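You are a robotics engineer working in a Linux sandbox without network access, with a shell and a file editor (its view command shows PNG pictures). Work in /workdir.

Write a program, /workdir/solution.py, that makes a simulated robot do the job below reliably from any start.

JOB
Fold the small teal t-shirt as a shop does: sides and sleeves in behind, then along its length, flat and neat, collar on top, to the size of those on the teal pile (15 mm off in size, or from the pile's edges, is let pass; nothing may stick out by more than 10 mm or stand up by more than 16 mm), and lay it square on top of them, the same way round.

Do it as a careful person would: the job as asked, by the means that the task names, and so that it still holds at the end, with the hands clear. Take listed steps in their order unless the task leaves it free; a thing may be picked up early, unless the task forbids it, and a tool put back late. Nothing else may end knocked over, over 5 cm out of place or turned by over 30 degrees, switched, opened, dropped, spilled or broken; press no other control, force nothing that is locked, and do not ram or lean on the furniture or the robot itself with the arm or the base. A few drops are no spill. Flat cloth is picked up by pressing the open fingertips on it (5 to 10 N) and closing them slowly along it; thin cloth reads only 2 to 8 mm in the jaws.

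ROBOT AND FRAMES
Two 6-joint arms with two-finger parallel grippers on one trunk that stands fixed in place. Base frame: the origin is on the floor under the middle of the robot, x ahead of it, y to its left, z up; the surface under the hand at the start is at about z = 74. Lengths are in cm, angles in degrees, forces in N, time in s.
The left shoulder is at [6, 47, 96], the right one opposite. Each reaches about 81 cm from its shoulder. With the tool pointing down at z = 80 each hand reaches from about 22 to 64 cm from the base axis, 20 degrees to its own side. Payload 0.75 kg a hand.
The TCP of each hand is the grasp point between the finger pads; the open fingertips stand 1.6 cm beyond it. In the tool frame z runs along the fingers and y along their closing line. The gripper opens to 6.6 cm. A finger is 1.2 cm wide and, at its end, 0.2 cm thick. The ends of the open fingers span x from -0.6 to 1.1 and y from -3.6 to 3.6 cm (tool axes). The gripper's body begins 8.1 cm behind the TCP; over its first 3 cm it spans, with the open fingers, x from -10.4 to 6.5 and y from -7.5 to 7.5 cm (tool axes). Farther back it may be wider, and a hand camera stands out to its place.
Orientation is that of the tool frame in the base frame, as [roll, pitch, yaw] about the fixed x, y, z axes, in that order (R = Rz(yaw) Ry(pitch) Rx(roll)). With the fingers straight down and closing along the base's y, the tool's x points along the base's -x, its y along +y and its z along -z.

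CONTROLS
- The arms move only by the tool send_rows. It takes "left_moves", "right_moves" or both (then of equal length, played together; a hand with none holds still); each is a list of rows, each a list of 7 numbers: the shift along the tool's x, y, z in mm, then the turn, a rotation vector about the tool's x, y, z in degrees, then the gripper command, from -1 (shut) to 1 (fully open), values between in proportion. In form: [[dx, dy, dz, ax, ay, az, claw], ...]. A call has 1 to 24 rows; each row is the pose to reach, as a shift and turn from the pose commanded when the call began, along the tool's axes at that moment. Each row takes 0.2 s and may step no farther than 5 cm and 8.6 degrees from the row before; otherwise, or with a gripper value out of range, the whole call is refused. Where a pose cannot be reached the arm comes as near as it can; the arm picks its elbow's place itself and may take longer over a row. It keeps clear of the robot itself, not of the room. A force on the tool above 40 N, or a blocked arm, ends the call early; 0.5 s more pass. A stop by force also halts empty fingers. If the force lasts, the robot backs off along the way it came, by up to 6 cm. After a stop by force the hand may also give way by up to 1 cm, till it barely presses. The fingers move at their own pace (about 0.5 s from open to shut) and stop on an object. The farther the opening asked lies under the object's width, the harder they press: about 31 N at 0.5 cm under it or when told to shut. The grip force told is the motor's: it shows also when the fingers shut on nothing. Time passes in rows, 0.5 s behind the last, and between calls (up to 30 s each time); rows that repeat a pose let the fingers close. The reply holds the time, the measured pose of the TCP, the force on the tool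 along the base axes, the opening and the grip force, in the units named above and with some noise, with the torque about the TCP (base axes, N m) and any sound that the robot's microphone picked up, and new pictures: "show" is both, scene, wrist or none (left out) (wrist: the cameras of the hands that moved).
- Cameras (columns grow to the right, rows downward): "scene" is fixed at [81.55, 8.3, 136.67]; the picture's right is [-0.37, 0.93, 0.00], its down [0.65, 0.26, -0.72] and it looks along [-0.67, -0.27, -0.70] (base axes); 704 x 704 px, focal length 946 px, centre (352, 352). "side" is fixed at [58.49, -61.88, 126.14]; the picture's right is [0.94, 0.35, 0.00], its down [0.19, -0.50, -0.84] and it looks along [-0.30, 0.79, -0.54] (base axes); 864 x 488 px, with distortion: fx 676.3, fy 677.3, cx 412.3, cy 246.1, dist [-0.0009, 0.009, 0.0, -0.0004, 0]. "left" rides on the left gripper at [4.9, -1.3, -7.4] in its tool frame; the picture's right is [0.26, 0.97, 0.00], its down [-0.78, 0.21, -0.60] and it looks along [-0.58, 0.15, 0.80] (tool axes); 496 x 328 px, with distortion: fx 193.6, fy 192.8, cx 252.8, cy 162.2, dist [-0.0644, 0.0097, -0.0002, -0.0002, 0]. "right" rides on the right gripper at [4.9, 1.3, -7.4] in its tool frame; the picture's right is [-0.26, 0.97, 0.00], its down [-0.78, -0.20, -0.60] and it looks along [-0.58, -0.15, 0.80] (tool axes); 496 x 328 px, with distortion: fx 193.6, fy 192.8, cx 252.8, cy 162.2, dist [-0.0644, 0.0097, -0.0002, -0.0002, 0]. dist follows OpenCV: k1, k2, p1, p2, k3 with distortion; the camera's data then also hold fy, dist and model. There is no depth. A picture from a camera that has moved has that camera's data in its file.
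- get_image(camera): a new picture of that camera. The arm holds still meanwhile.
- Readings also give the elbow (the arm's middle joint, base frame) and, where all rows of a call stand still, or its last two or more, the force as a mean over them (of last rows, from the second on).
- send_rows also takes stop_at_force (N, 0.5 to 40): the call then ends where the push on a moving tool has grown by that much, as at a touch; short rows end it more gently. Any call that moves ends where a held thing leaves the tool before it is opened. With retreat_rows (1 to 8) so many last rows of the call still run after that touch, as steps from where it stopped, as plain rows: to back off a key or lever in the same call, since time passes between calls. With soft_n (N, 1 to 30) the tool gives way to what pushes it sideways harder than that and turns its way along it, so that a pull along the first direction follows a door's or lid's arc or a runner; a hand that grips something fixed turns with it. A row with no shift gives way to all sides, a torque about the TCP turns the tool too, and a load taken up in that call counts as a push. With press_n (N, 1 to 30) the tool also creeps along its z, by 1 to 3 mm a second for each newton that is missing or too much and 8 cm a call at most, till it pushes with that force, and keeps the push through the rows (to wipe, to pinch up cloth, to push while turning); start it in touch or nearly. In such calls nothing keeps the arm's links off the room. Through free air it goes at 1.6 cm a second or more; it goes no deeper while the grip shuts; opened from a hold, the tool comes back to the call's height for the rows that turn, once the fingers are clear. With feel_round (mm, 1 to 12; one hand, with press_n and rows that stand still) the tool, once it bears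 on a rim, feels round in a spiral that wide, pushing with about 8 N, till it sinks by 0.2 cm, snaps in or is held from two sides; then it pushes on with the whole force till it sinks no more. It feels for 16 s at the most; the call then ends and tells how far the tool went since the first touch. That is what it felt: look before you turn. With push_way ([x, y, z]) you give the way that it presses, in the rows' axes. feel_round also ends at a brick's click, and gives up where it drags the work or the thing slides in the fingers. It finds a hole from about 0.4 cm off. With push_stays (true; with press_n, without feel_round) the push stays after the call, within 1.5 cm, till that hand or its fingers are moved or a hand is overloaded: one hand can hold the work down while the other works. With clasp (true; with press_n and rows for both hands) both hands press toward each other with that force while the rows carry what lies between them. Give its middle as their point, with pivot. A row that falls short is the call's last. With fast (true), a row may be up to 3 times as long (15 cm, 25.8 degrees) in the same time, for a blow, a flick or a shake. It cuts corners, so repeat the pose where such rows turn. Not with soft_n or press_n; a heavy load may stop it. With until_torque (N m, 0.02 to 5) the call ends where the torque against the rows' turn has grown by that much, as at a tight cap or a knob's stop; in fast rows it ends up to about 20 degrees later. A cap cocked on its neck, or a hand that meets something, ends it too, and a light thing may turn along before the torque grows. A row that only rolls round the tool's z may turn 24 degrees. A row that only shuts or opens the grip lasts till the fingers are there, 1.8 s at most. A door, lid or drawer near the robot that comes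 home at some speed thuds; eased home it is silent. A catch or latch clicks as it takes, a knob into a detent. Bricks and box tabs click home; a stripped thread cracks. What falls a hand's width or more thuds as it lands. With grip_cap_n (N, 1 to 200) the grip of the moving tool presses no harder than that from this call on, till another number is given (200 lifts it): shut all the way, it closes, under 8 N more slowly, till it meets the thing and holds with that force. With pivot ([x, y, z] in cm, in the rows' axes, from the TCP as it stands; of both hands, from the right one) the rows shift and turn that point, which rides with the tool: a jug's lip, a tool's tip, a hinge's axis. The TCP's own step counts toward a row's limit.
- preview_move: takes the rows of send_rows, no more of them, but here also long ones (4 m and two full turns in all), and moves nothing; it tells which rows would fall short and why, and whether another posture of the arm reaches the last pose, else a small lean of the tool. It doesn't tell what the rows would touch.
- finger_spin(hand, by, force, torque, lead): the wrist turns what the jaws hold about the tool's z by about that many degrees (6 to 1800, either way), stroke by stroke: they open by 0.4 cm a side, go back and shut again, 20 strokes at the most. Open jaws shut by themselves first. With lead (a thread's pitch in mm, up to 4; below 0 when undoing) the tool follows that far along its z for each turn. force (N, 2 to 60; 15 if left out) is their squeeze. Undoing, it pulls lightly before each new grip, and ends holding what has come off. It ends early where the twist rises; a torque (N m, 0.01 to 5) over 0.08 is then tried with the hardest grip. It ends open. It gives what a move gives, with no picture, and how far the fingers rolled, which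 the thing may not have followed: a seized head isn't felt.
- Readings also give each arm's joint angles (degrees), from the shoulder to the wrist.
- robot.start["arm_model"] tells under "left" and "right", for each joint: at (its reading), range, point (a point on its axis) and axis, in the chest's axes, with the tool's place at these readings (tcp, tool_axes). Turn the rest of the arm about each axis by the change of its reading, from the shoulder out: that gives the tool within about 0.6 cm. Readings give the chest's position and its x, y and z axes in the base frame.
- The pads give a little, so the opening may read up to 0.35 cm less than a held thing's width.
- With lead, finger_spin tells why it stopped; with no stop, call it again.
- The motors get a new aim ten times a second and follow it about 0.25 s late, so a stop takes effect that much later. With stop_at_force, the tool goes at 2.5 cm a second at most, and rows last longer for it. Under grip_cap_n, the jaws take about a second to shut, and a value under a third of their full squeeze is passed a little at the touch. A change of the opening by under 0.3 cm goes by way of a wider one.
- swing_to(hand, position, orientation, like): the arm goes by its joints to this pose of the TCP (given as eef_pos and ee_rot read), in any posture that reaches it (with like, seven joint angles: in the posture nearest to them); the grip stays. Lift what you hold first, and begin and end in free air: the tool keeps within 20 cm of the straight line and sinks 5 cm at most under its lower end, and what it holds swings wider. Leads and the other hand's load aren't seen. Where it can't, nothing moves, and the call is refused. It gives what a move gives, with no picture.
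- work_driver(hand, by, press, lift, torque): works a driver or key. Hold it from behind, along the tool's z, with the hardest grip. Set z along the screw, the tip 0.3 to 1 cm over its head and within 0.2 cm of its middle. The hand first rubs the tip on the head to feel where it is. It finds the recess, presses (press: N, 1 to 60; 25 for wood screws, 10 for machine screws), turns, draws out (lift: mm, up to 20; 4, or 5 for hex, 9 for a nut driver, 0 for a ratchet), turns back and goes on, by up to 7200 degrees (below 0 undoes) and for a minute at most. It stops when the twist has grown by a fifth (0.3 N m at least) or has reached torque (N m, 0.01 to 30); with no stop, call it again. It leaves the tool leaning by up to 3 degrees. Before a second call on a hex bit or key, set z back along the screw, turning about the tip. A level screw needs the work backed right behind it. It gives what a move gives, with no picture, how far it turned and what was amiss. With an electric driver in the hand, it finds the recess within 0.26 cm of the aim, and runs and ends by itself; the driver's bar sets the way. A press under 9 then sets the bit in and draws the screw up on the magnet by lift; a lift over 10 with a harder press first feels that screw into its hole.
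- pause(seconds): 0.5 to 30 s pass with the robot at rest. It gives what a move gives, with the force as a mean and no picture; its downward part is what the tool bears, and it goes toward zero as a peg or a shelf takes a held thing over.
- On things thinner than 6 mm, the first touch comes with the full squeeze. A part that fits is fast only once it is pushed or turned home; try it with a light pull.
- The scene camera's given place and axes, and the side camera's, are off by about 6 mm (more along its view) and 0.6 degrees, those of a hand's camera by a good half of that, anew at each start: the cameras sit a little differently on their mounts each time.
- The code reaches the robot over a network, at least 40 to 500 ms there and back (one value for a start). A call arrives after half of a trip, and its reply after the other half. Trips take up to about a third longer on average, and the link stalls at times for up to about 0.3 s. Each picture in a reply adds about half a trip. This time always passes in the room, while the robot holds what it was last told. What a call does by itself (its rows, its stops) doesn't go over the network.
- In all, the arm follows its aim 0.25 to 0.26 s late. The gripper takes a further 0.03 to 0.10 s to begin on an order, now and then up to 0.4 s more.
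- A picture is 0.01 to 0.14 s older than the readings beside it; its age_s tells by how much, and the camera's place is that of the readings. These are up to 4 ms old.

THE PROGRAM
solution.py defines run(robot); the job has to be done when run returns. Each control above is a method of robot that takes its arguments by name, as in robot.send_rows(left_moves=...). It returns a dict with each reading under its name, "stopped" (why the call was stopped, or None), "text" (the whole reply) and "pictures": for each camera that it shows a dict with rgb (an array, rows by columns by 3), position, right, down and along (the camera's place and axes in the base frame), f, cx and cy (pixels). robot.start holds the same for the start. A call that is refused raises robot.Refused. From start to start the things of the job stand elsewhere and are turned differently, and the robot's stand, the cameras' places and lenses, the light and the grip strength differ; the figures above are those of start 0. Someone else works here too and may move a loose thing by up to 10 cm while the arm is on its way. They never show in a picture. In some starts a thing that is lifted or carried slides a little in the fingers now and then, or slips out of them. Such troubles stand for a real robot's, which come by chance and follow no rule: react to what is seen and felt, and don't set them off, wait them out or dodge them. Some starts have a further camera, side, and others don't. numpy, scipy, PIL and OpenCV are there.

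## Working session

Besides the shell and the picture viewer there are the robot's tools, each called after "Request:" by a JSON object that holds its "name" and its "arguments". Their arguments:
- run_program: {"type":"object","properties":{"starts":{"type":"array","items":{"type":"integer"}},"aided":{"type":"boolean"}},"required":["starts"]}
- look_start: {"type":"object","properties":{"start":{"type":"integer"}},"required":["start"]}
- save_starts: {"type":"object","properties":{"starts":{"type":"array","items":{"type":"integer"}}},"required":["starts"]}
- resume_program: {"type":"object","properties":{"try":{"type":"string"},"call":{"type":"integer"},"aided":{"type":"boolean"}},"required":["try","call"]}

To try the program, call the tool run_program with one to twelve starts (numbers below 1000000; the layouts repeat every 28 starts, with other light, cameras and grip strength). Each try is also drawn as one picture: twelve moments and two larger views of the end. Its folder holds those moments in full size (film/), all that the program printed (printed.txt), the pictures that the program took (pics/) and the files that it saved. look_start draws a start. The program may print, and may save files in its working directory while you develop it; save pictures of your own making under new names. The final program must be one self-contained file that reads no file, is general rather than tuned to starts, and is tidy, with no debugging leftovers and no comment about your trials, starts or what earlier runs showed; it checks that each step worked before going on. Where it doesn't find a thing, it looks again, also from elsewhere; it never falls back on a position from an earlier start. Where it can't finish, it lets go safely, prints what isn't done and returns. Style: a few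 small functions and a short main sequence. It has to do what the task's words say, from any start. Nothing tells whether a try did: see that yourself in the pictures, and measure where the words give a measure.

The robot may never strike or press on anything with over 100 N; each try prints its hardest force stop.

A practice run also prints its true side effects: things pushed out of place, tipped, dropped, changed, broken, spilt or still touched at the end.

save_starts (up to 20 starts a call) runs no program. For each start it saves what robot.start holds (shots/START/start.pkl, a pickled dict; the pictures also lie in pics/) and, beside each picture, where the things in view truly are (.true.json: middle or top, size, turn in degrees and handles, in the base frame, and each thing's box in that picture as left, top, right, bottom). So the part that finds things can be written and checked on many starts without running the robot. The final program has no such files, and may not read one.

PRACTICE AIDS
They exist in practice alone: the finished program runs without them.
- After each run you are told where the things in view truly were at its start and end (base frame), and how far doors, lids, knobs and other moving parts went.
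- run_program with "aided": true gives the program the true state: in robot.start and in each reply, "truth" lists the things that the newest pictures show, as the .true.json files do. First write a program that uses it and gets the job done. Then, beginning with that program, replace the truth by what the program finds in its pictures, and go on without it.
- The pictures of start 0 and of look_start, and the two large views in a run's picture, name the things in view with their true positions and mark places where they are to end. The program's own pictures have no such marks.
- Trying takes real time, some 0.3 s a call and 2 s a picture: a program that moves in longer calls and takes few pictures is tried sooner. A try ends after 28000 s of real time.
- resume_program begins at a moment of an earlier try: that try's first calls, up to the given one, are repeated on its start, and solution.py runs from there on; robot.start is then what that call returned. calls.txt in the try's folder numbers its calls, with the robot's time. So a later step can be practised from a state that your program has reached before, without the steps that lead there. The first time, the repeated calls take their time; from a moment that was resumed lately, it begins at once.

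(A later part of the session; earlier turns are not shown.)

```bash
cd /workdir; ls; ls dev tools runs; wc -l dev/*.py; cat dev/steps.py
```

```text
dev
pics
runs
shots
solution.py
start0
tmp
tools
dev:
core.py
harness.py
old
r1.py
r2.py
steps.py
v17.py
v18.py
v20.py
v21.py
v22.py
v23.py
v24.py
v25.py
v26.py
v34.py

runs:
002_start0
004_start3
005_start0
005_start1
005_start13
005_start19
006_start0
006_start13
006_start14
006_start19
006_start22
006_start3
006_start8
006_start9
007_start0
007_start13
007_start9
008_start1
008_start10
008_start12
008_start13
008_start2
008_start20
008_start23
008_start26
008_start3
008_start5
008_start7
008_start8
009_start1
009_start10
009_start12
009_start13
009_start2
009_start20
009_start23
009_start26
009_start3
009_start5
009_start7
009_start8
010_start0
010_start1
010_start10
010_start12
010_start2
010_start20
010_start26
010_start3
010_start5
010_start7
010_start8
010_start9
011_start8
012_start8
013_start8
014_start8
015_start8
016_start8
017_start0
017_start11
017_start15
017_start16
017_start20
017_start22
017_start23
017_start25
017_start27
017_start4
017_start5
017_start8
018_start0
018_start11
018_start12
018_start15
018_start20
018_start22
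018_start23
018_start25
018_start27
018_start4
018_start5
018_start8
019_start11
020_start11
020_start12
020_start15
020_start19
020_start20
020_start22
020_start23
020_start25
020_start27
020_start4
020_start6
020_start8
021_start0
021_start12
021_start13
021_start15
021_start20
021_start22
021_start24
021_start25
021_start27
021_start3
021_start4
021_start9
022_start108
022_start132
022_start144
022_start190
022_start209
022_start236
022_start263
022_start299
022_start331
022_start343
022_start55
022_start71
023_start375
023_start419
023_start439
023_start454
023_start477
023_start506
023_start537
023_start574
023_start604
023_start633
023_start665
023_start698
024_start700
024_start703
024_start707
024_start708
024_start709
024_start710
024_start713
024_start715
024_start718
024_start720
024_start723
024_start724
025_start1008
025_start1009
025_start1010
025_start1011
025_start1012
025_start1013
025_start1014
025_start1015
025_start1016
025_start1017
025_start1018
025_start1019
027_start728
027_start729
027_start730
027_start731
027_start733
027_start735
027_start738
027_start739
027_start740
027_start744
027_start747
027_start748
028_start707
029_start707
030_start707
031_start707
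032_start707
033_start707
034_start756
034_start757
034_start758
034_start759
034_start761
034_start763
034_start766
034_start767
034_start768
034_start772
034_start775
034_start776

tools:
aimtrack.py
along.py
body.py
build.py
cal1.py
cal2.py
cal3.py
cal4.py
cal5.py
collar.py
corners.py
cuff.py
dry.py
final.py
fit0.py
flare.py
gaps.py
geo.py
hem.py
jm.py
judge.py
lagq.py
mont.py
nudges.py
off1.py
ov.py
pats.py
pile0.py
pile1.py
pinches.py
rel.py
res.py
room.py
shoves.py
show.py
skew.py
stackfit.py
stiff.py
t1.py
tops.py
views.py
widths.py
  423 dev/core.py
   73 dev/harness.py
   25 dev/r1.py
   26 dev/r2.py
  557 dev/steps.py
    2 dev/v17.py
    3 dev/v18.py
    4 dev/v20.py
    2 dev/v21.py
    3 dev/v22.py
   31 dev/v23.py
   10 dev/v24.py
    4 dev/v25.py
   53 dev/v26.py
   39 dev/v34.py
 1255 total


# ---------------------------------------------------------------- finding things

# Where the left hand looks from (x, y, z, yaw, lean ahead, lean aside); the right hand mirrors it.
SURVEY = [(36, 12, 106, 0, -10, 0), (33, 2, 96, 75, 0, 0), (52, 4, 92, 50, 0, -25), (48, 13, 86, 10, -5, 0),
          (38, 24, 94, -45, 25, 0), (29, 8, 87, -70, 0, 0), (42, 4, 94, -160, 0, 0), (44, 10, 100, -90, 0, 0)]
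OVERVIEWS = [[(35, 11, 98, 75, -10, 0), (53, 11, 95, 75, -12, 0)],
             [(45, 14, 102, 20, -10, 0), (30, 14, 100, 20, -5, 0)]]
PARK = (38, 32, 100, -30, 0, 0)
NEAREST, NEAREST_CAMERA = 27.3, 20.1  # at a smaller x, a hand or its camera meets the robot's body


def posed(name, spec):
    x, y, z, yaw, ahead, aside = spec
    return np.array([x, SIDE[name] * y, z], float), pointing(SIDE[name] * yaw, ahead, SIDE[name] * aside), OPEN


def park(hands):
    hands.go({name: [posed(name, PARK)] for name in SIDE})


def shirt_outline(x):
    """x: the frame at the middle of the hem, then for each folded side, right first, its width at hem and shoulder."""
    left, right = (np.array([(0, fold[0], 0.6), (41.75 - 0.416 * fold[1], fold[1], 0.5)] + HALF_SHIRT[7:]
                            if len(fold) else HALF_SHIRT) for fold in (x[5:7], x[3:5]))
    return place(x, np.vstack([left, right[::-1] * [1, -1, 1]]))


def packet_outline(x):
    """x: the frame at the middle of the folded shirt, half its length, and half its width at fold and collar."""
    return place(x, mirrored([(-x[3], x[4], 1), (x[3], x[5], 0.8)]))


def pile_outline(x):
    return place(x, mirrored(HALF_PILE))


def stacked_outline(x):
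    """x: as for packet_outline, of the shirt on the pile."""
    return place(x, mirrored([(-x[3], x[4], 7), (x[3] - 2.1, x[5], 7.7), (x[3] - 1.2, 6.4, 7.7), (x[3], 5, 7.3),
                              (x[3] - 1.3, 2.2, 7.3)]))


def survey(hands):
    """Find the flat shirt, and learn from its outline how far the arms are off their readings."""
    for _ in range(3):
        park(hands)
        views = []
        for name in SIDE:
            for spec in SURVEY + [PARK]:
                hands.move({name: [posed(name, spec)] * 2})
                views.append(hands.look(name))
        frame = search(views, shirt_outline, np.array([25.0, 0, 0]), 30, range(-180, 180, 4))
        frame, misses = calibrate(hands, views, frame)
        note("survey", frame, np.array(misses), hands["left"].error, hands["right"].error)
        if np.percentile(misses, 80, method="lower") < 1:
            return frame
        for arm in hands.arms.values():
            arm.error = 0 * arm.error
    raise Trouble("no flat teal shirt was found")


def look_over_table(hands, _, attempt):
    views = []
    for spec in OVERVIEWS[attempt]:
        hands.move({name: [posed(name, spec)] * 2 for name in SIDE})
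        views += [hands.look(name) for name in SIDE]
    return views


def look_over_pile(hands, frame, attempt):
    views = []
    for ahead, aside, yaw in ((6, 0, -70), (0, -6, -10), (0, 6, 20), (-6, 0, 90)):
        rot = pointing(yaw + 30 * attempt, -12)
        camera = np.array([max(frame[0] + ahead, NEAREST), frame[1] + aside, TABLE + 30 + 2 * attempt])
        hands.move({"right": [(camera + rot @ (TIP - CAMERA["right"]), rot, OPEN)] * 2})
        views.append(hands.look("right"))
    return views


def locate(hands, what, shape, guess, look=look_over_table, reach=12, turns=(0,)):
    """The numbers x with which shape(x) fits the thing near the guess; looks again from elsewhere if it fits poorly."""
    x = guess = np.array(guess, float)
    views, spread = [], np.r_[5, 5, 10, np.full(len(x) - 3, 2.5)]
    mark(hands, "ov " + tagged(what, x))
    for attempt, least in enumerate((0.8, 0.55)):
        views += look(hands, x, attempt)
        starts = [search(views, shape, guess, reach + 8 * attempt, range(angle - 21, angle + 22, 3)) for angle in turns]
        fits = [fit_outline(views, shape, start, spread) for start in starts]
        x, share = max(fits, key=lambda fit: fit[1])
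        note("fit", tagged(what, x), x, np.array([f[1] for f in fits]), "guess", guess[:3], "start", starts[0][:3])
        if share > least:
            mark(hands, "fit " + tagged(what, x), outline=shape(x), x=x)
            return x
    raise Trouble(f"the {what} is not to be seen in its proper shape")


# ---------------------------------------------------------------- handling

def shifted(stop, by):
    return (stop[0] + by, *stop[1:])


def raised(stop, height):
    return shifted(stop, UP * height)


def heading(yaw):
    return turn(UP * yaw)[:, 0]


def is_near(frame, goal, leeway):
    return np.all(np.abs(frame[:3] - goal) < leeway)


def drag(hands, start, goal, contacts):
    """Press the fingertips on the cloth, slide it to the goal, then turn it; gives the frame that the hands got to.

    A contact is a stop in the cloth's frame.
    """
    def stop(name, frame):
        spot, rot, opening = contacts[name]
        tip = place(frame, spot)
        return tip, hands[name].lean_to_reach(tip - 2 * UP, turn(UP * frame[2]) @ rot, level=True), opening

    ways = {name: [stop(name, frame) for frame in (start, np.r_[goal[:2], start[2]], goal)] for name in contacts}
    hands.go({name: [raised(way[0], height) for height in (10, 4, 0.8)] for name, way in ways.items()})
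    hands.move({name: [(*hands[name].tip(), way[0][2])] * 6 for name, way in ways.items()}, press_n=3)
    hands.move({name: [(np.r_[tip[:2], hands[name].tip()[0][2]], rot, opening) for tip, rot, opening in way[1:]]
                for name, way in ways.items()}, speed=5, press_n=3)
    mark(hands, "dragged")
    left = hands["left"]
    yaw = start[2] + left.yaw_at(*left.tip()) - left.yaw_at(*ways["left"][0][:2])
    reached = np.r_[place((*left.tip()[0][:2], yaw), -np.array(contacts["left"][0]))[:2], yaw]
    hands.go({name: [(hands[name].tip()[0] + (0, aside * SIDE[name], height), hands[name].tip()[1], way[0][2])
                     for aside, height in ((0, 2), (0, 6), (9, 13))] for name, way in ways.items()})
    return reached


def pat(hands, frame, height, spots, goal=None):
    """Press the cloth flat with both hands, drawing it toward the goal if there is one.

    A spot is (along the cloth, to either side of its middle, opening).
    """
    downward = {"press_n": 3, "push_way": (-UP @ pointing(0, 42)).tolist()}
    for along, across, opening in spots:
        points = {name: (along, side * across, height) for name, side in SIDE.items()}
        stops = {name: (place(frame, points[name]), pointing(frame[2] - 90 * side, 42), opening)
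                 for name, side in SIDE.items()}
        hands.go({name: [raised(stop, 4), stop] for name, stop in stops.items()}, 12)
        hands.move({name: [(*hands[name].tip(), opening)] * 7 for name in SIDE}, **downward)
        mark(hands, "pat")
        if goal is not None:
            pull = {name: 1.3 * (place(goal, points[name]) - stops[name][0]) for name in SIDE}  # the arms give way
            hands.move({name: [shifted((*hands[name].tip(), opening), pull[name])] * 2 for name in SIDE}, 3, **downward)
            stops = {name: shifted(stops[name], pull[name]) for name in SIDE}
        hands.go({name: [raised(stop, 4)] for name, stop in stops.items()}, 10)
        mark(hands, "patup", "left")


class Grip:
    """A pinch at the cloth's edge: one fingertip stands bite inside it, the other comes over the table from outside.

    The hand has the heading yaw; outside is to its left if side is 1, and to its right if it is -1.
    It leans ahead by lean, and dips its outer finger by dip. With all layers in the jaws, they read more than least.
    The hand follows the edge only as far as it lies more than leeway from where it is expected.
    """

    def __init__(self, arm, edge, yaw, side, bite, least=0.12, lean=0.0, dip=2.5, leeway=0.0):
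        self.arm, self.name, self.edge, self.side = arm, arm.name, edge, side
        self.bite, self.least, self.dip, self.leeway = bite, least, dip, leeway
        self.rot, self.ahead, self.out = pointing(yaw, lean), heading(yaw), heading(yaw + 90 * side)

    def spot(self):
        """Where the inner fingertip stands."""
        return np.r_[(self.edge - self.out * self.bite)[:2], TABLE]

    def stop(self):
        span = self.bite + 1.3
        away = (self.edge - self.arm.points[1]) * [1, 1, 0]
        tip = self.spot() + self.out * span / 2 - 0.25 * away / np.linalg.norm(away)
        rot = self.rot
        for spot in (tip - UP, self.spot()):
            rot = self.arm.lean_to_reach(spot, rot, level=True)
        return tip, turn(-self.ahead * self.side * self.dip) @ rot, span

    def hover(self):
        return (*raised(self.stop(), 8)[:2], OPEN)

    def keep_off_body(self, way):
        """Move the pinch this way along the edge till the hand's camera clears the robot's body."""
        for _ in range(3):
            tip, rot, _ = raised(self.stop(), 1)
            tcp, rot, _ = self.arm.forward(self.arm.joints_for(tip, self.arm.lean_to_reach(tip, rot), self.arm.q))
            self.edge = self.edge + way * max(0, NEAREST_CAMERA - (tcp + rot @ CAMERA[self.name])[0])

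    def find_edge(self, view):
        steps = np.arange(-3.5, 3.5, 0.05)
        lines = self.edge + steps[:, None, None] * self.out + np.linspace(-0.4, 0.4, 5)[:, None] * self.ahead
        shift = steps[np.cumsum(view.cloth(lines).sum(1)).argmax()]
        note("edge shift", shift)
        if abs(shift) > 3:
            raise Moved("the shirt does not stay where it was seen")
        self.edge = self.edge + (shift - np.clip(shift, -self.leeway, self.leeway)) * self.out

    def closing_shift(self):
        """How the hand moves as it shuts, so that the outer fingertip stays on the table and does the travelling."""
        return -self.arm.gap * (0.65 * self.out + 0.5 * np.sin(np.radians(self.dip)) * UP)

    def holds(self):
        return 0.07 < self.arm.gap < 1.8


def pinch(hands, grip):
    """Gather the cloth against the inner fingertip; bite deeper if the fingers get too little of it."""
    name, arm = grip.name, grip.arm
    for attempt in range(4):
        if arm.tip()[0][2] < TABLE + 3:
            hands.move({name: [(*raised(arm.tip(), 1), 0)] * 2})
            release(hands, {name: grip.out})
        hands.go({name: [grip.hover()] * 2})
        mark(hands, "hover " + name)
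        grip.find_edge(hands.look(name))
        hands.go({name: [raised(grip.stop(), height) for height in (5, 3, grip.edge[2] - TABLE + 0.6)]}, 10)
        hands.press(name, 4, [arm.opening] * 6)
        mark(hands, "pressed " + name, name)
        for _ in range(3):
            steps = list(np.linspace(arm.gap, 0, int(arm.gap / 0.32) + 1)[1:]) + [0, 0]
            if not hands.press(name, 4, steps, grip.closing_shift()):
                break
        mark(hands, "pinched " + name, name)
        if grip.holds() and (arm.gap >= grip.least or attempt > 1):
            return
        grip.bite += 0.4
    raise Trouble(f"the {name} hand gets no hold of the cloth")


def follow(hands, grips, stop, points, speed=10):
    """Take the hands through stop(grip, *point) for all points, going on after a halt; tells if they still hold."""
    for _ in range(4):
        ways = {grip.name: [stop(grip, *point) for point in points] for grip in grips}
        halted = hands.move(ways, speed)
        held = all(grip.holds() for grip in grips)
        if not halted or not held:
            return held
        nearest = np.argmin([np.linalg.norm(tip - grips[0].arm.tip()[0]) for tip, _, _ in ways[grips[0].name]])
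        points = points[min(nearest + 1, len(points) - 1):]
    raise Trouble(f"the hands keep being halted ({halted})")


def lift(hands, grips, stop, points):
    """Pinch and raise the cloth; if a hand loses it, lay it back and take hold again."""
    for _ in range(3):
        for grip in grips:
            if not grip.holds():
                pinch(hands, grip)
        if follow(hands, grips, stop, points):
            return
        hands.move({grip.name: [(grip.spot() + UP * (0.8 if grip.holds() else 5), grip.stop()[1], 0)]
                    for grip in grips}, 10)
        for grip in grips:
            grip.bite += 0 if grip.holds() else 0.4
    raise Trouble("the cloth keeps slipping from the fingers")


def carry(hands, grips, stop, points, speed=10):
    if not follow(hands, grips, stop, points, speed):
        raise Trouble("the cloth slipped from the fingers")


def release(hands, outs, opening=2.6):
    """Open the fingers and brush the pinched edge out flat, each hand in its direction."""
    hands.go({name: [(hands[name].goal[0] + out * far + UP * high, hands[name].goal[1], opening)
                     for far, high in ((0.2, 0.1), (0.9, 0.3), (2.9, 1.1), (3, 6))] for name, out in outs.items()}, 7)


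def let_go(hands):
    """Lower what the hands hold, open them and take them clear."""
    ways = {}
    for name, arm in hands.arms.items():
        tip, rot = arm.tip()
        if arm.opening == 0:
            tip[2] = min(tip[2], TABLE + PILE_HEIGHT + 4)
        ways[name] = [(tip, rot, arm.opening)] + [(tip + UP * height, rot, 4) for height in (0, 0, 1, 8)]
    with suppress(Trouble):
        hands.move(ways, 8)
        park(hands)


# ---------------------------------------------------------------- folding

WORK_PLACE = np.array([26.9, 0.6, 0.0])  # frame of the shirt at which both hands reach its hem and its sleeves
PACKET_PLACE = np.array([38.0, 11.0, 180.0])
HEM_CREASE, SLEEVE_CREASE = 9.1, 9.55  # the line about which a side swings, from the middle of the shirt
CROSS_CREASE = 20.65  # the line about which the hem swings, from the hem
HALF_WIDTH = 8.6
STRIP_PATS = [(11.5, 7, 5), (3.5, 6.8, 4)]


def slide_shirt(hands, shirt):
    """Draw the shirt to the work place by its leading edge, so that it stays smooth: sideways, then lengthways."""
    for attempt in range(6):
        if is_near(shirt, WORK_PLACE, np.array([1.0, 1.6, 3.0]) * (1 + 0.12 * attempt)):
            return shirt
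        goal = WORK_PLACE + [0.6, 0, 0]  # pressing fingertips give way a little toward the robot
        way, flat = goal[:2] - shirt[:2], len(shirt) == 3
        if flat and abs(way[1]) < 5:
            along = 22 + 10 * way[0] / max(4, np.linalg.norm(way))
            contacts = {name: ((along, 13 * side, 0.1), pointing(-40 * side), 4) for name, side in SIDE.items()}
        else:
            side = 1 if way[1] > 0 else -1
            far, near = ("left", "right")[::side]
            contacts = {far: ((31, side * (14 if flat else 5), 0.1), pointing(-60 * side), 4),
                        near: ((10, side * (10 if flat else 3), 0.1), pointing(80 * side), 4)}
            if flat and abs(way[0]) > 0.6 * abs(way[1]):
                goal = np.r_[shirt[0], goal[1:]]
        shirt = locate(hands, "shirt", shirt_outline, np.r_[drag(hands, shirt, goal, contacts), shirt[3:]])
    raise Trouble("the shirt does not slide to where both hands reach it")


def check_sizes(found, wanted):
    if np.abs(found[3:] - wanted).max() > 3:
        raise Trouble("a fold has not come to lie where it should")
    return found


def fold_side(hands, shirt, side):
    """Fold one side in, with one hand at its cuff and the other at the corner of the hem.

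    The hem goes in farther than the sleeve, as it spreads again when the shirt is turned over.
    """
    far, near = ("left", "right")[::side]
    yaw, inward = shirt[2], heading(shirt[2] - 90 * side)
    cuff = Grip(hands[far], place(shirt, (27.5, 22.7 * side, 0.3)), yaw + 32 * side, side, bite=1.6)
    hem = Grip(hands[near], place(shirt, (1.9, 15.15 * side, 0.3)), yaw + 30 * side, side, bite=1.75, dip=4.5)

    def stop(grip, share, up):
        crease = place(shirt, (0, side * (HEM_CREASE if grip is hem else SLEEVE_CREASE), 0))
        reach = (crease - grip.spot()) @ inward
        tip = grip.spot() + inward * 2 * share * reach + UP * (0.3 + up * reach)
        if grip is hem:
            tilt = turn([22 * side * share, 0, 0]) @ turn(UP * -33 * side * share)
            return tip + UP * 0.7 * share, tilt @ grip.stop()[1], 0
        return tip + UP * (1.7 + 0.4 * side) * share, pointing(yaw + 32 * side * (1 - 2 * share)), 0

    hands.go({far: [raised(cuff.hover(), 6)], near: [(np.array([33, -10 * side, 92]), *hem.hover()[1:])]})
    hem.keep_off_body(heading(yaw))
    note("from hem", (hem.edge - place(shirt, (0, 0, 0))) @ heading(yaw))
    hands.go({far: [cuff.hover()], near: [hem.hover()]})
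    lift(hands, [cuff, hem], stop, [(0.1, 0.35), (0.3, 0.65), (0.5, 0.76)])
    follow(hands, [cuff, hem], stop, [(0.725, 0.42), (0.9, 0.08), (1, 0)])
    mark(hands, "laid", "left", "right")
    release(hands, {far: heading(yaw - 125 * side), near: inward})
    hands.go({name: [(hands[name].goal[0] + [0, 20 * own, 8], pointing(0), OPEN)] for name, own in SIDE.items()})
    return check_sizes(locate(hands, "shirt", shirt_outline, np.r_[shirt, HALF_WIDTH, HALF_WIDTH]), HALF_WIDTH)


def fold_length(hands, strip):
    """Flatten the side folds, then lay the hem on the collar, holding it by both corners."""
    yaw, ahead = strip[2], heading(strip[2])
    widths = {"right": strip[3:5], "left": strip[5:7]}
    grips = [Grip(hands[name], place(strip, (0, side * (widths[name][0] - 1.1), 0.4)), yaw - 120 * side, -side,
                  bite=1.8, least=0.17, lean=38, dip=3) for name, side in SIDE.items()]
    hem_middle, shoulder_middle = (widths["left"] - widths["right"]) / 2
    skew = heading(yaw + 90) * (shoulder_middle - hem_middle + 0.1)

    def stop(grip, share, up):
        reach = (place(strip, (CROSS_CREASE, 0, 0)) - grip.spot()) @ ahead
        tip = grip.spot() + share * (2 * reach * ahead + skew + UP * 2.2) + UP * up * reach
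        return tip, turn(UP * -60 * grip.side * share) @ grip.stop()[1], 0

    beside = {name: [posed(name, (50, 18, 92, -40, 10, 0))] for name in SIDE}
    hands.go(beside)
    pat(hands, strip, 1.2, STRIP_PATS)
    hands.go({grip.name: [(grip.hover()[0] + [4, 6 * SIDE[grip.name], 2], *grip.hover()[1:]), grip.hover()]
              for grip in grips})
    lift(hands, grips, stop, [(0.05, 0.2), (0.25, 0.55), (0.5, 0.85)])
    follow(hands, grips, stop, [(0.65, 0.8), (0.825, 0.45), (0.94, 0.17), (1, 0)])
    mark(hands, "laid3", "left", "right")
    release(hands, {name: heading(yaw + 30 * side) for name, side in SIDE.items()})
    hands.go(beside)
    middle, size = place(strip, (30, shoulder_middle, 0)), [9.8, HALF_WIDTH, HALF_WIDTH]
    return check_sizes(locate(hands, "folded shirt", packet_outline, [*middle[:2], yaw, *size]), size)


def turn_packet(hands, packet):
    """Slide the folded shirt round till its fold lies ahead, so that turning it over brings the collar ahead."""
    for _ in range(5):
        if is_near(packet, PACKET_PLACE, (2, 2, 7)):
            return packet
        goal = np.r_[PACKET_PLACE[:2], packet[2] + np.clip(PACKET_PLACE[2] - packet[2], -110, 110)]
        park(hands)
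        reached = drag(hands, packet, goal, {"left": (UP * 1.5, pointing(-50 - packet[2]), OPEN)})
        packet = locate(hands, "folded shirt", packet_outline, np.r_[reached, packet[3:]])
    raise Trouble("the folded shirt does not slide round")


# ---------------------------------------------------------------- stacking

HALF_SPAN = 6  # the hands hold the fold this far to either side of its middle
TOP_PATS = [(-7.3, 7, 2), (-7.3, 3.2, 2), (-1.5, 6.7, 4), (5, 6.7, 3.5), (5, 3.2, 3.5), (-1, 3.2, 4)]
HOME_LEEWAY = (3.5, 2.5, 20)


def find_pile(hands):
    """Search the table to the right of the work place for the pile, turned any way."""
    park(hands)
    return locate(hands, "pile", pile_outline, [38, -43, 0], look_over_pile, 22, range(-135, 181, 45))


def travel(pile, goal):
    """How far the pile goes toward its collar and to its left, and how far it turns, on an arc to the goal."""
    return turn(-UP * (pile[2] + goal[2]) / 2) @ (goal[:3] - pile[:3])


def shared_place(pile):
    """The frame within reach of both hands to which the pile is shoved most easily."""
    places = [np.array([x, -17.0, yaw]) for x in range(35, 43) for yaw in range(-8, 21, 2)]
    return min(places, key=lambda goal: abs(travel(pile, goal)[0]) + 0.3 * abs(goal[0] - 38) + 0.05 * abs(goal[2] - 8))


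def shove(hands, pile, goal):
    """Push the lowest shirt of the pile from its side along an arc, allowing for the fingers' slip along that side."""
    arm = hands["right"]
    forward, leftward, angle = travel(pile, goal)
    side, slip = -np.sign(leftward), np.clip(0.5 * forward, -3, 3)
    along = np.clip((53 * np.radians(angle) + 9 * side * forward) / leftward - slip / 2, -3.5, 3)
    along = max(along, NEAREST - place(pile, (0, 12 * side, 0))[0])
    way = []
    for t in np.linspace(-3 / abs(leftward), 1, 7):
        chord = turn(UP * angle * (t - 1) / 2) @ (goal - pile[:3]) * np.sinc(t * angle / 360) / np.sinc(angle / 360)
        frame = pile[:3] + t * np.r_[chord[:2], angle]
        tip = place(frame, (along + t * slip, 9 * side, 1))
        way.append((tip, arm.lean_to_reach(tip, pointing(frame[2] - 90 * side, 40), level=True), OPEN))
    if not hands.move({"right": [raised(way[0], height) for height in (15, 3, 1, 0)]}):
        hands.move({"right": way[1:]}, 6)
    mark(hands, "shoved", "side")
    note("along", along, "goal", goal)
    tip, rot = arm.tip()
    hands.go({"right": [(tip + 2 * heading(goal[2] + 90 * side) + UP * height, rot, OPEN) for height in (1, 15)]})


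def move_pile(hands, pile, goal, shape, leeway):
    """Shove the pile till it is near the goal; a miss along its length takes a stroke aside and one back."""
    for _ in range(4):
        if is_near(pile, goal, leeway):
            return pile
        forward, leftward, _ = travel(pile, goal)
        aside = np.r_[place(goal, (0, 12 * np.sign(-30 - goal[1]), 0))[:2], goal[2]]
        aim = goal if abs(leftward) > max(2, 2 * abs(forward)) else aside
        shove(hands, pile, aim)
        pile = locate(hands, "pile", shape, np.r_[aim, pile[3:]], look_over_pile)
    raise Trouble("the pile does not slide")


def stack(hands, packet, pile):
    """Lift the folded shirt by its fold, lay it on the pile the other side up, and pat it flat."""
    edge = np.r_[place(packet, (0.3 - packet[3], 0, 0))[:2], packet[2] - 180]
    grips = [Grip(hands[name], place(edge, (0, HALF_SPAN * side, 1)), edge[2] - 90 * side, side,
                  bite=3.5, least=0.42, lean=30, dip=4, leeway=1) for name, side in SIDE.items()]

    def stop(grip, frame, along, height, pitch=0):
        rot = turn(UP * frame[2]) @ turn([0, -pitch, 0]) @ pointing(-90 * grip.side, 30)
        if frame is pile:
            return place(pile, (along + grip.bite, HALF_SPAN * grip.side, PILE_HEIGHT + height)), rot, 0
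        return place(edge, (along - grip.bite, HALF_SPAN * grip.side, height)), rot, 0

    mark(hands, "ready", x=packet, pile=pile)
    hands.go({grip.name: [raised(grip.hover(), 8), grip.hover()] for grip in grips})
    lift(hands, grips, stop, [(edge, -1, 3), (edge, -6, 8)])
    carry(hands, grips, stop, [(edge, -10, 15), (edge, -10, 25), (pile, 9, 22)])
    mark(hands, "hung", "side", "left", "right")
    carry(hands, grips, stop, [(pile, 8, 17.8), (pile, 6, 15.8), (pile, 1, 12.8)], 8)
    follow(hands, grips, stop, [(pile, -4, 8.2, 8), (pile, -8, 4.3, 8), (pile, -9.85, 1.8, 8)], 7)
    mark(hands, "placed", "side", "left", "right")
    release(hands, {name: -heading(pile[2]) for name in SIDE}, 3.5)
    mark(hands, "poured", "left")
    pat(hands, pile, PILE_HEIGHT + 1.8, TOP_PATS)
    mark(hands, "patted", "right")


def inspect_stack(hands, pile):
    """How the shirt lies on the pile, and how far its worst corner is from where it belongs."""
    park(hands)
    top = locate(hands, "shirt on the pile", stacked_outline, np.r_[pile, 10, 8, 9], look_over_pile)
    return top, np.linalg.norm(stacked_outline(top) - stacked_outline(np.r_[pile, top[3:]]), axis=1).max()


def square_up(hands, pile):
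    """If the shirt lies askew or off the pile's edges, draw it into place by its shoulders; gives its sizes."""
    top, off = inspect_stack(hands, pile)
    for leeway in (1.5, 1.8):
        note("off", off)
        if off > leeway:
            pat(hands, top, PILE_HEIGHT + 1.8, [(4, 5, 4)], goal=pile)
            top, off = inspect_stack(hands, pile)
    length, width = 2 * top[3], top[4] + top[5]
    if off > 2 or abs(length - 19.9) > 1.5 or abs(width - 18) > 1.5:
        print(f"Not done: matching the pile; the shirt is {length:.1f} by {width:.1f} cm, a corner {off:.1f} cm off.")
    return top[3:]


# ---------------------------------------------------------------- the job

def fetch_shirt(hands, shirt):
    return slide_shirt(hands, locate(hands, "shirt", shirt_outline, shirt))


def fetch_packet(hands, packet):
    return turn_packet(hands, locate(hands, "folded shirt", packet_outline, packet))


def persist(hands, step, fetch, cloth, *more):
    """Do the step; if the cloth turns out to have been moved, fetch it back and begin the step again."""
    for _ in range(2):
        try:
            return step(hands, cloth, *more)
        except Moved:
            let_go(hands)
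            cloth = fetch(hands, cloth)
    return step(hands, cloth, *more)


def fold_shirt(hands):
    shirt = slide_shirt(hands, survey(hands))
    for side in (-1, 1):
        shirt = persist(hands, fold_side, fetch_shirt, shirt, side)
    return turn_packet(hands, persist(hands, fold_length, fetch_shirt, shirt))


def put_on_pile(hands, packet):
    """Only one hand reaches the pile, so it is slid to where both do, and back afterwards."""
    home = find_pile(hands)
    pile = move_pile(hands, home, shared_place(home), pile_outline, (2.2, 2.2, 10))
    try:
        persist(hands, stack, fetch_packet, packet, pile)
        sizes = square_up(hands, pile)
    except Trouble:
        let_go(hands)
        move_pile(hands, pile, home, pile_outline, HOME_LEEWAY)
        raise
    move_pile(hands, np.r_[pile, sizes], home, stacked_outline, HOME_LEEWAY)


def run(robot):
    hands = Hands(robot)
    left_to_do = "folding the shirt and laying it on the pile"
    try:
        packet = fold_shirt(hands)
        left_to_do = "laying the shirt on the pile, with the pile in its place"
        put_on_pile(hands, packet)
        park(hands)
        mark(hands, "done", "side", "scene")
    except (Trouble, robot.Refused) as trouble:
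        print(f"Not done: {left_to_do}; {trouble}.")
        let_go(hands)
```

```bash
cd /workdir; cat dev/v34.py; cat dev/r2.py
```

```text
def stack(hands, packet, pile):
    edge = np.r_[place(packet, (0.3 - packet[3], 0, 0))[:2], packet[2] - 180]
    HALF_SPAN = P["tv"]
    grips = [Grip(hands[name], place(edge, (0, HALF_SPAN * side, 1)), edge[2] - 90 * side, side,
                  bite=3.5, least=0.42, lean=30, dip=4, leeway=1) for name, side in SIDE.items()]

    def stop(grip, frame, along, height, cup=0, laying=0):
        cup *= P["cup"]
        rot = turn(UP * (frame[2] + 20 * cup * grip.side)) @ turn([0, -8 * laying, 0]) @ pointing(-90 * grip.side, 30 + 10 * cup)
        if frame is pile:
            return place(pile, (along + grip.bite, HALF_SPAN * grip.side, PILE_HEIGHT + height + 0.3 * laying * grip.side)), rot, 0
        return place(edge, (along - grip.bite, HALF_SPAN * grip.side, height)), rot, 0

    mark(hands, "ready", x=packet, pile=pile)
    hands.go({grip.name: [raised(grip.hover(), 8), grip.hover()] for grip in grips})
    lift(hands, grips, stop, [(edge, -1, 3), (edge, -6, 8)])
    carry(hands, grips, stop, [(edge, -10, 15, 1), (edge, -10, 25, 1), (pile, 9, 22, 1)])
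    mark(hands, "hung", "left")
    carry(hands, grips, stop, [(pile, 8, 17.8, 1), (pile, 6, 15.8, 1), (pile, 1, 12.8, 1)], 8)
    mark(hands, "half", "left")
    follow(hands, grips, stop, [(pile, -4, 8.4, 0.3, 1), (pile, -8, 4.6, 0, 1), (pile, -9.85, 2.1, 0, 1)], 7)
    mark(hands, "placed", "left")
    release(hands, {name: -heading(pile[2]) for name in SIDE}, 3.5)
    mark(hands, "poured", "left")
    pat(hands, pile, PILE_HEIGHT + 1.8, TOP_PATS)
    mark(hands, "patted", "right")
def put_on_pile(hands, packet):
    home = find_pile(hands)
    pile = move_pile(hands, home, shared_place(home), pile_outline, (2.2, 2.2, 10))
    persist(hands, stack, fetch_packet, packet, pile)
    inspect_stack(hands, pile)
    mark(hands, "over", "side", "scene")
_fold = fold_shirt
def fold_shirt(hands):
    globals().update(HEM_CREASE=P["hfold"], SLEEVE_CREASE=P["cfold"], STRIP_PATS=[(11.5, 6.6, 5), (3.5, P["hfold"] - 2.2, 4)])
    return _fold(hands)
P.update(tv=5.8, cup=1, hfold=7.7)
V = [dict(hfold=h, cfold=c, cup=u) for h in (7.5, 7.9, 8.3) for c, u in ((9.55, 0), (9.55, 1), (9.85, 0), (9.85, 1))]
VAR = dict(zip([0, 3, 11, 5, 20, 10, 12, 1, 2, 16, 19, 7], V))
def report(hands, pile, tag):
    mark(hands, tag, "left")
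    loc = lambda p: np.round((np.array(p) - [pile[0], pile[1], 80.1]) @ turn(UP * pile[2]), 1).tolist()
    t = [x for x in hands.robot.truth if "neck" in x]
    if t:
        t = t[0]
        _print(tag, "neck", loc(t["neck"]), "mid", loc(t["centre"]), "cuff z", loc(t["own_corners"][2])[2], loc(t["own_corners"][3])[2], "top", round(t["top_z"] - 80.1, 1))
def pat2(hands, frame, height, along, across, opening, force, lean, rows=7):
    downward = {"press_n": force, "push_way": (-UP @ pointing(0, lean)).tolist()}
    stops = {name: (place(frame, (along, side * across, height)), pointing(frame[2] - 90 * side, lean), opening) for name, side in SIDE.items()}
    hands.go({name: [raised(stop, 4), stop] for name, stop in stops.items()}, 12)
    hands.move({name: [(*hands[name].tip(), opening)] * rows for name in SIDE}, **downward)
    z = [round(float(hands[n].tip()[0][2]) - 80.1, 1) for n in SIDE]
    hands.go({name: [raised(stop, 4)] for name, stop in stops.items()}, 10)
    return z
def _run(robot):
    hands = resumed(robot)
    pile = np.array(P["pile"])
    report(hands, pile, "start")
    profile(hands, pile, 6, "before")
    for p in P["more"]:
        z = pat2(hands, pile, PILE_HEIGHT + 1.8, *p)
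        report(hands, pile, f"{p} z {z}")
    profile(hands, pile, 6, "after")
    top, off = inspect_stack(hands, pile)
    _print("top", np.round(turn(-UP * pile[2]) @ (top[:3] - pile), 1), np.round(2 * top[3:], 1))
```

Request:
{"name": "resume_program", "arguments": {"try": "034_start768", "call": 240, "aided": true}}

```text
start 768: the program ran to its end; ended at 441 s after 5 calls; force stops 0; side effects: tee pile was pushed out of place; picture: runs/035_start768/film.png
truly, at the start (base frame, cm): small teal t-shirt middle [44.9, -2.0, 74.2], its own corners (two of the hem, then the upper outer ends) [[24.9, -17.8, 74.2], [23.9, 12.4, 74.3], [54.2, 21.4, 74.3], [55.8, -24.6, 74.3]], the middle of its top edge [62.9, -1.4, 74.2], 100% lying open; folded teal t-shirt middle [45.5, -37.9, 79.1], turned -71.0 degrees; folded teal t-shirt middle [44.9, -37.7, 77.0], turned -70.0 degrees; folded teal t-shirt middle [45.7, -38.0, 75.0], turned -72.0 degrees
truly, at the end (base frame, cm): small teal t-shirt middle [37.3, -16.8, 81.1], its own corners (two of the hem, then the upper outer ends) [[43.4, -8.7, 80.7], [47.9, -17.1, 80.6], [40.0, -11.8, 80.9], [40.2, -18.5, 81.2]], the middle of its top edge [46.3, -12.5, 80.3], 29% lying open; folded teal t-shirt middle [38.1, -16.9, 79.1], turned -69.0 degrees; folded teal t-shirt middle [37.4, -16.8, 77.0], turned -67.0 degrees; folded teal t-shirt middle [37.9, -16.7, 75.0], turned -69.0 degrees
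start neck [9.2, 1.6, 0.2] mid [-0.8, 0.8, 1.0] cuff z 0.8 1.1 top 3.0
160, in aims_for
    before, q = q, self.joints_for(tip, rot, q)
                   ~~~~~~~~~~~~~~~^^^^^^^^^^^^^
  File "solution.py", line 144, in joints_for
    raise Trouble(f"the {self.name} arm has no posture for {tip.round()}")
<run_path>.Trouble: the left arm has no posture for [31. -8. 89.]
```

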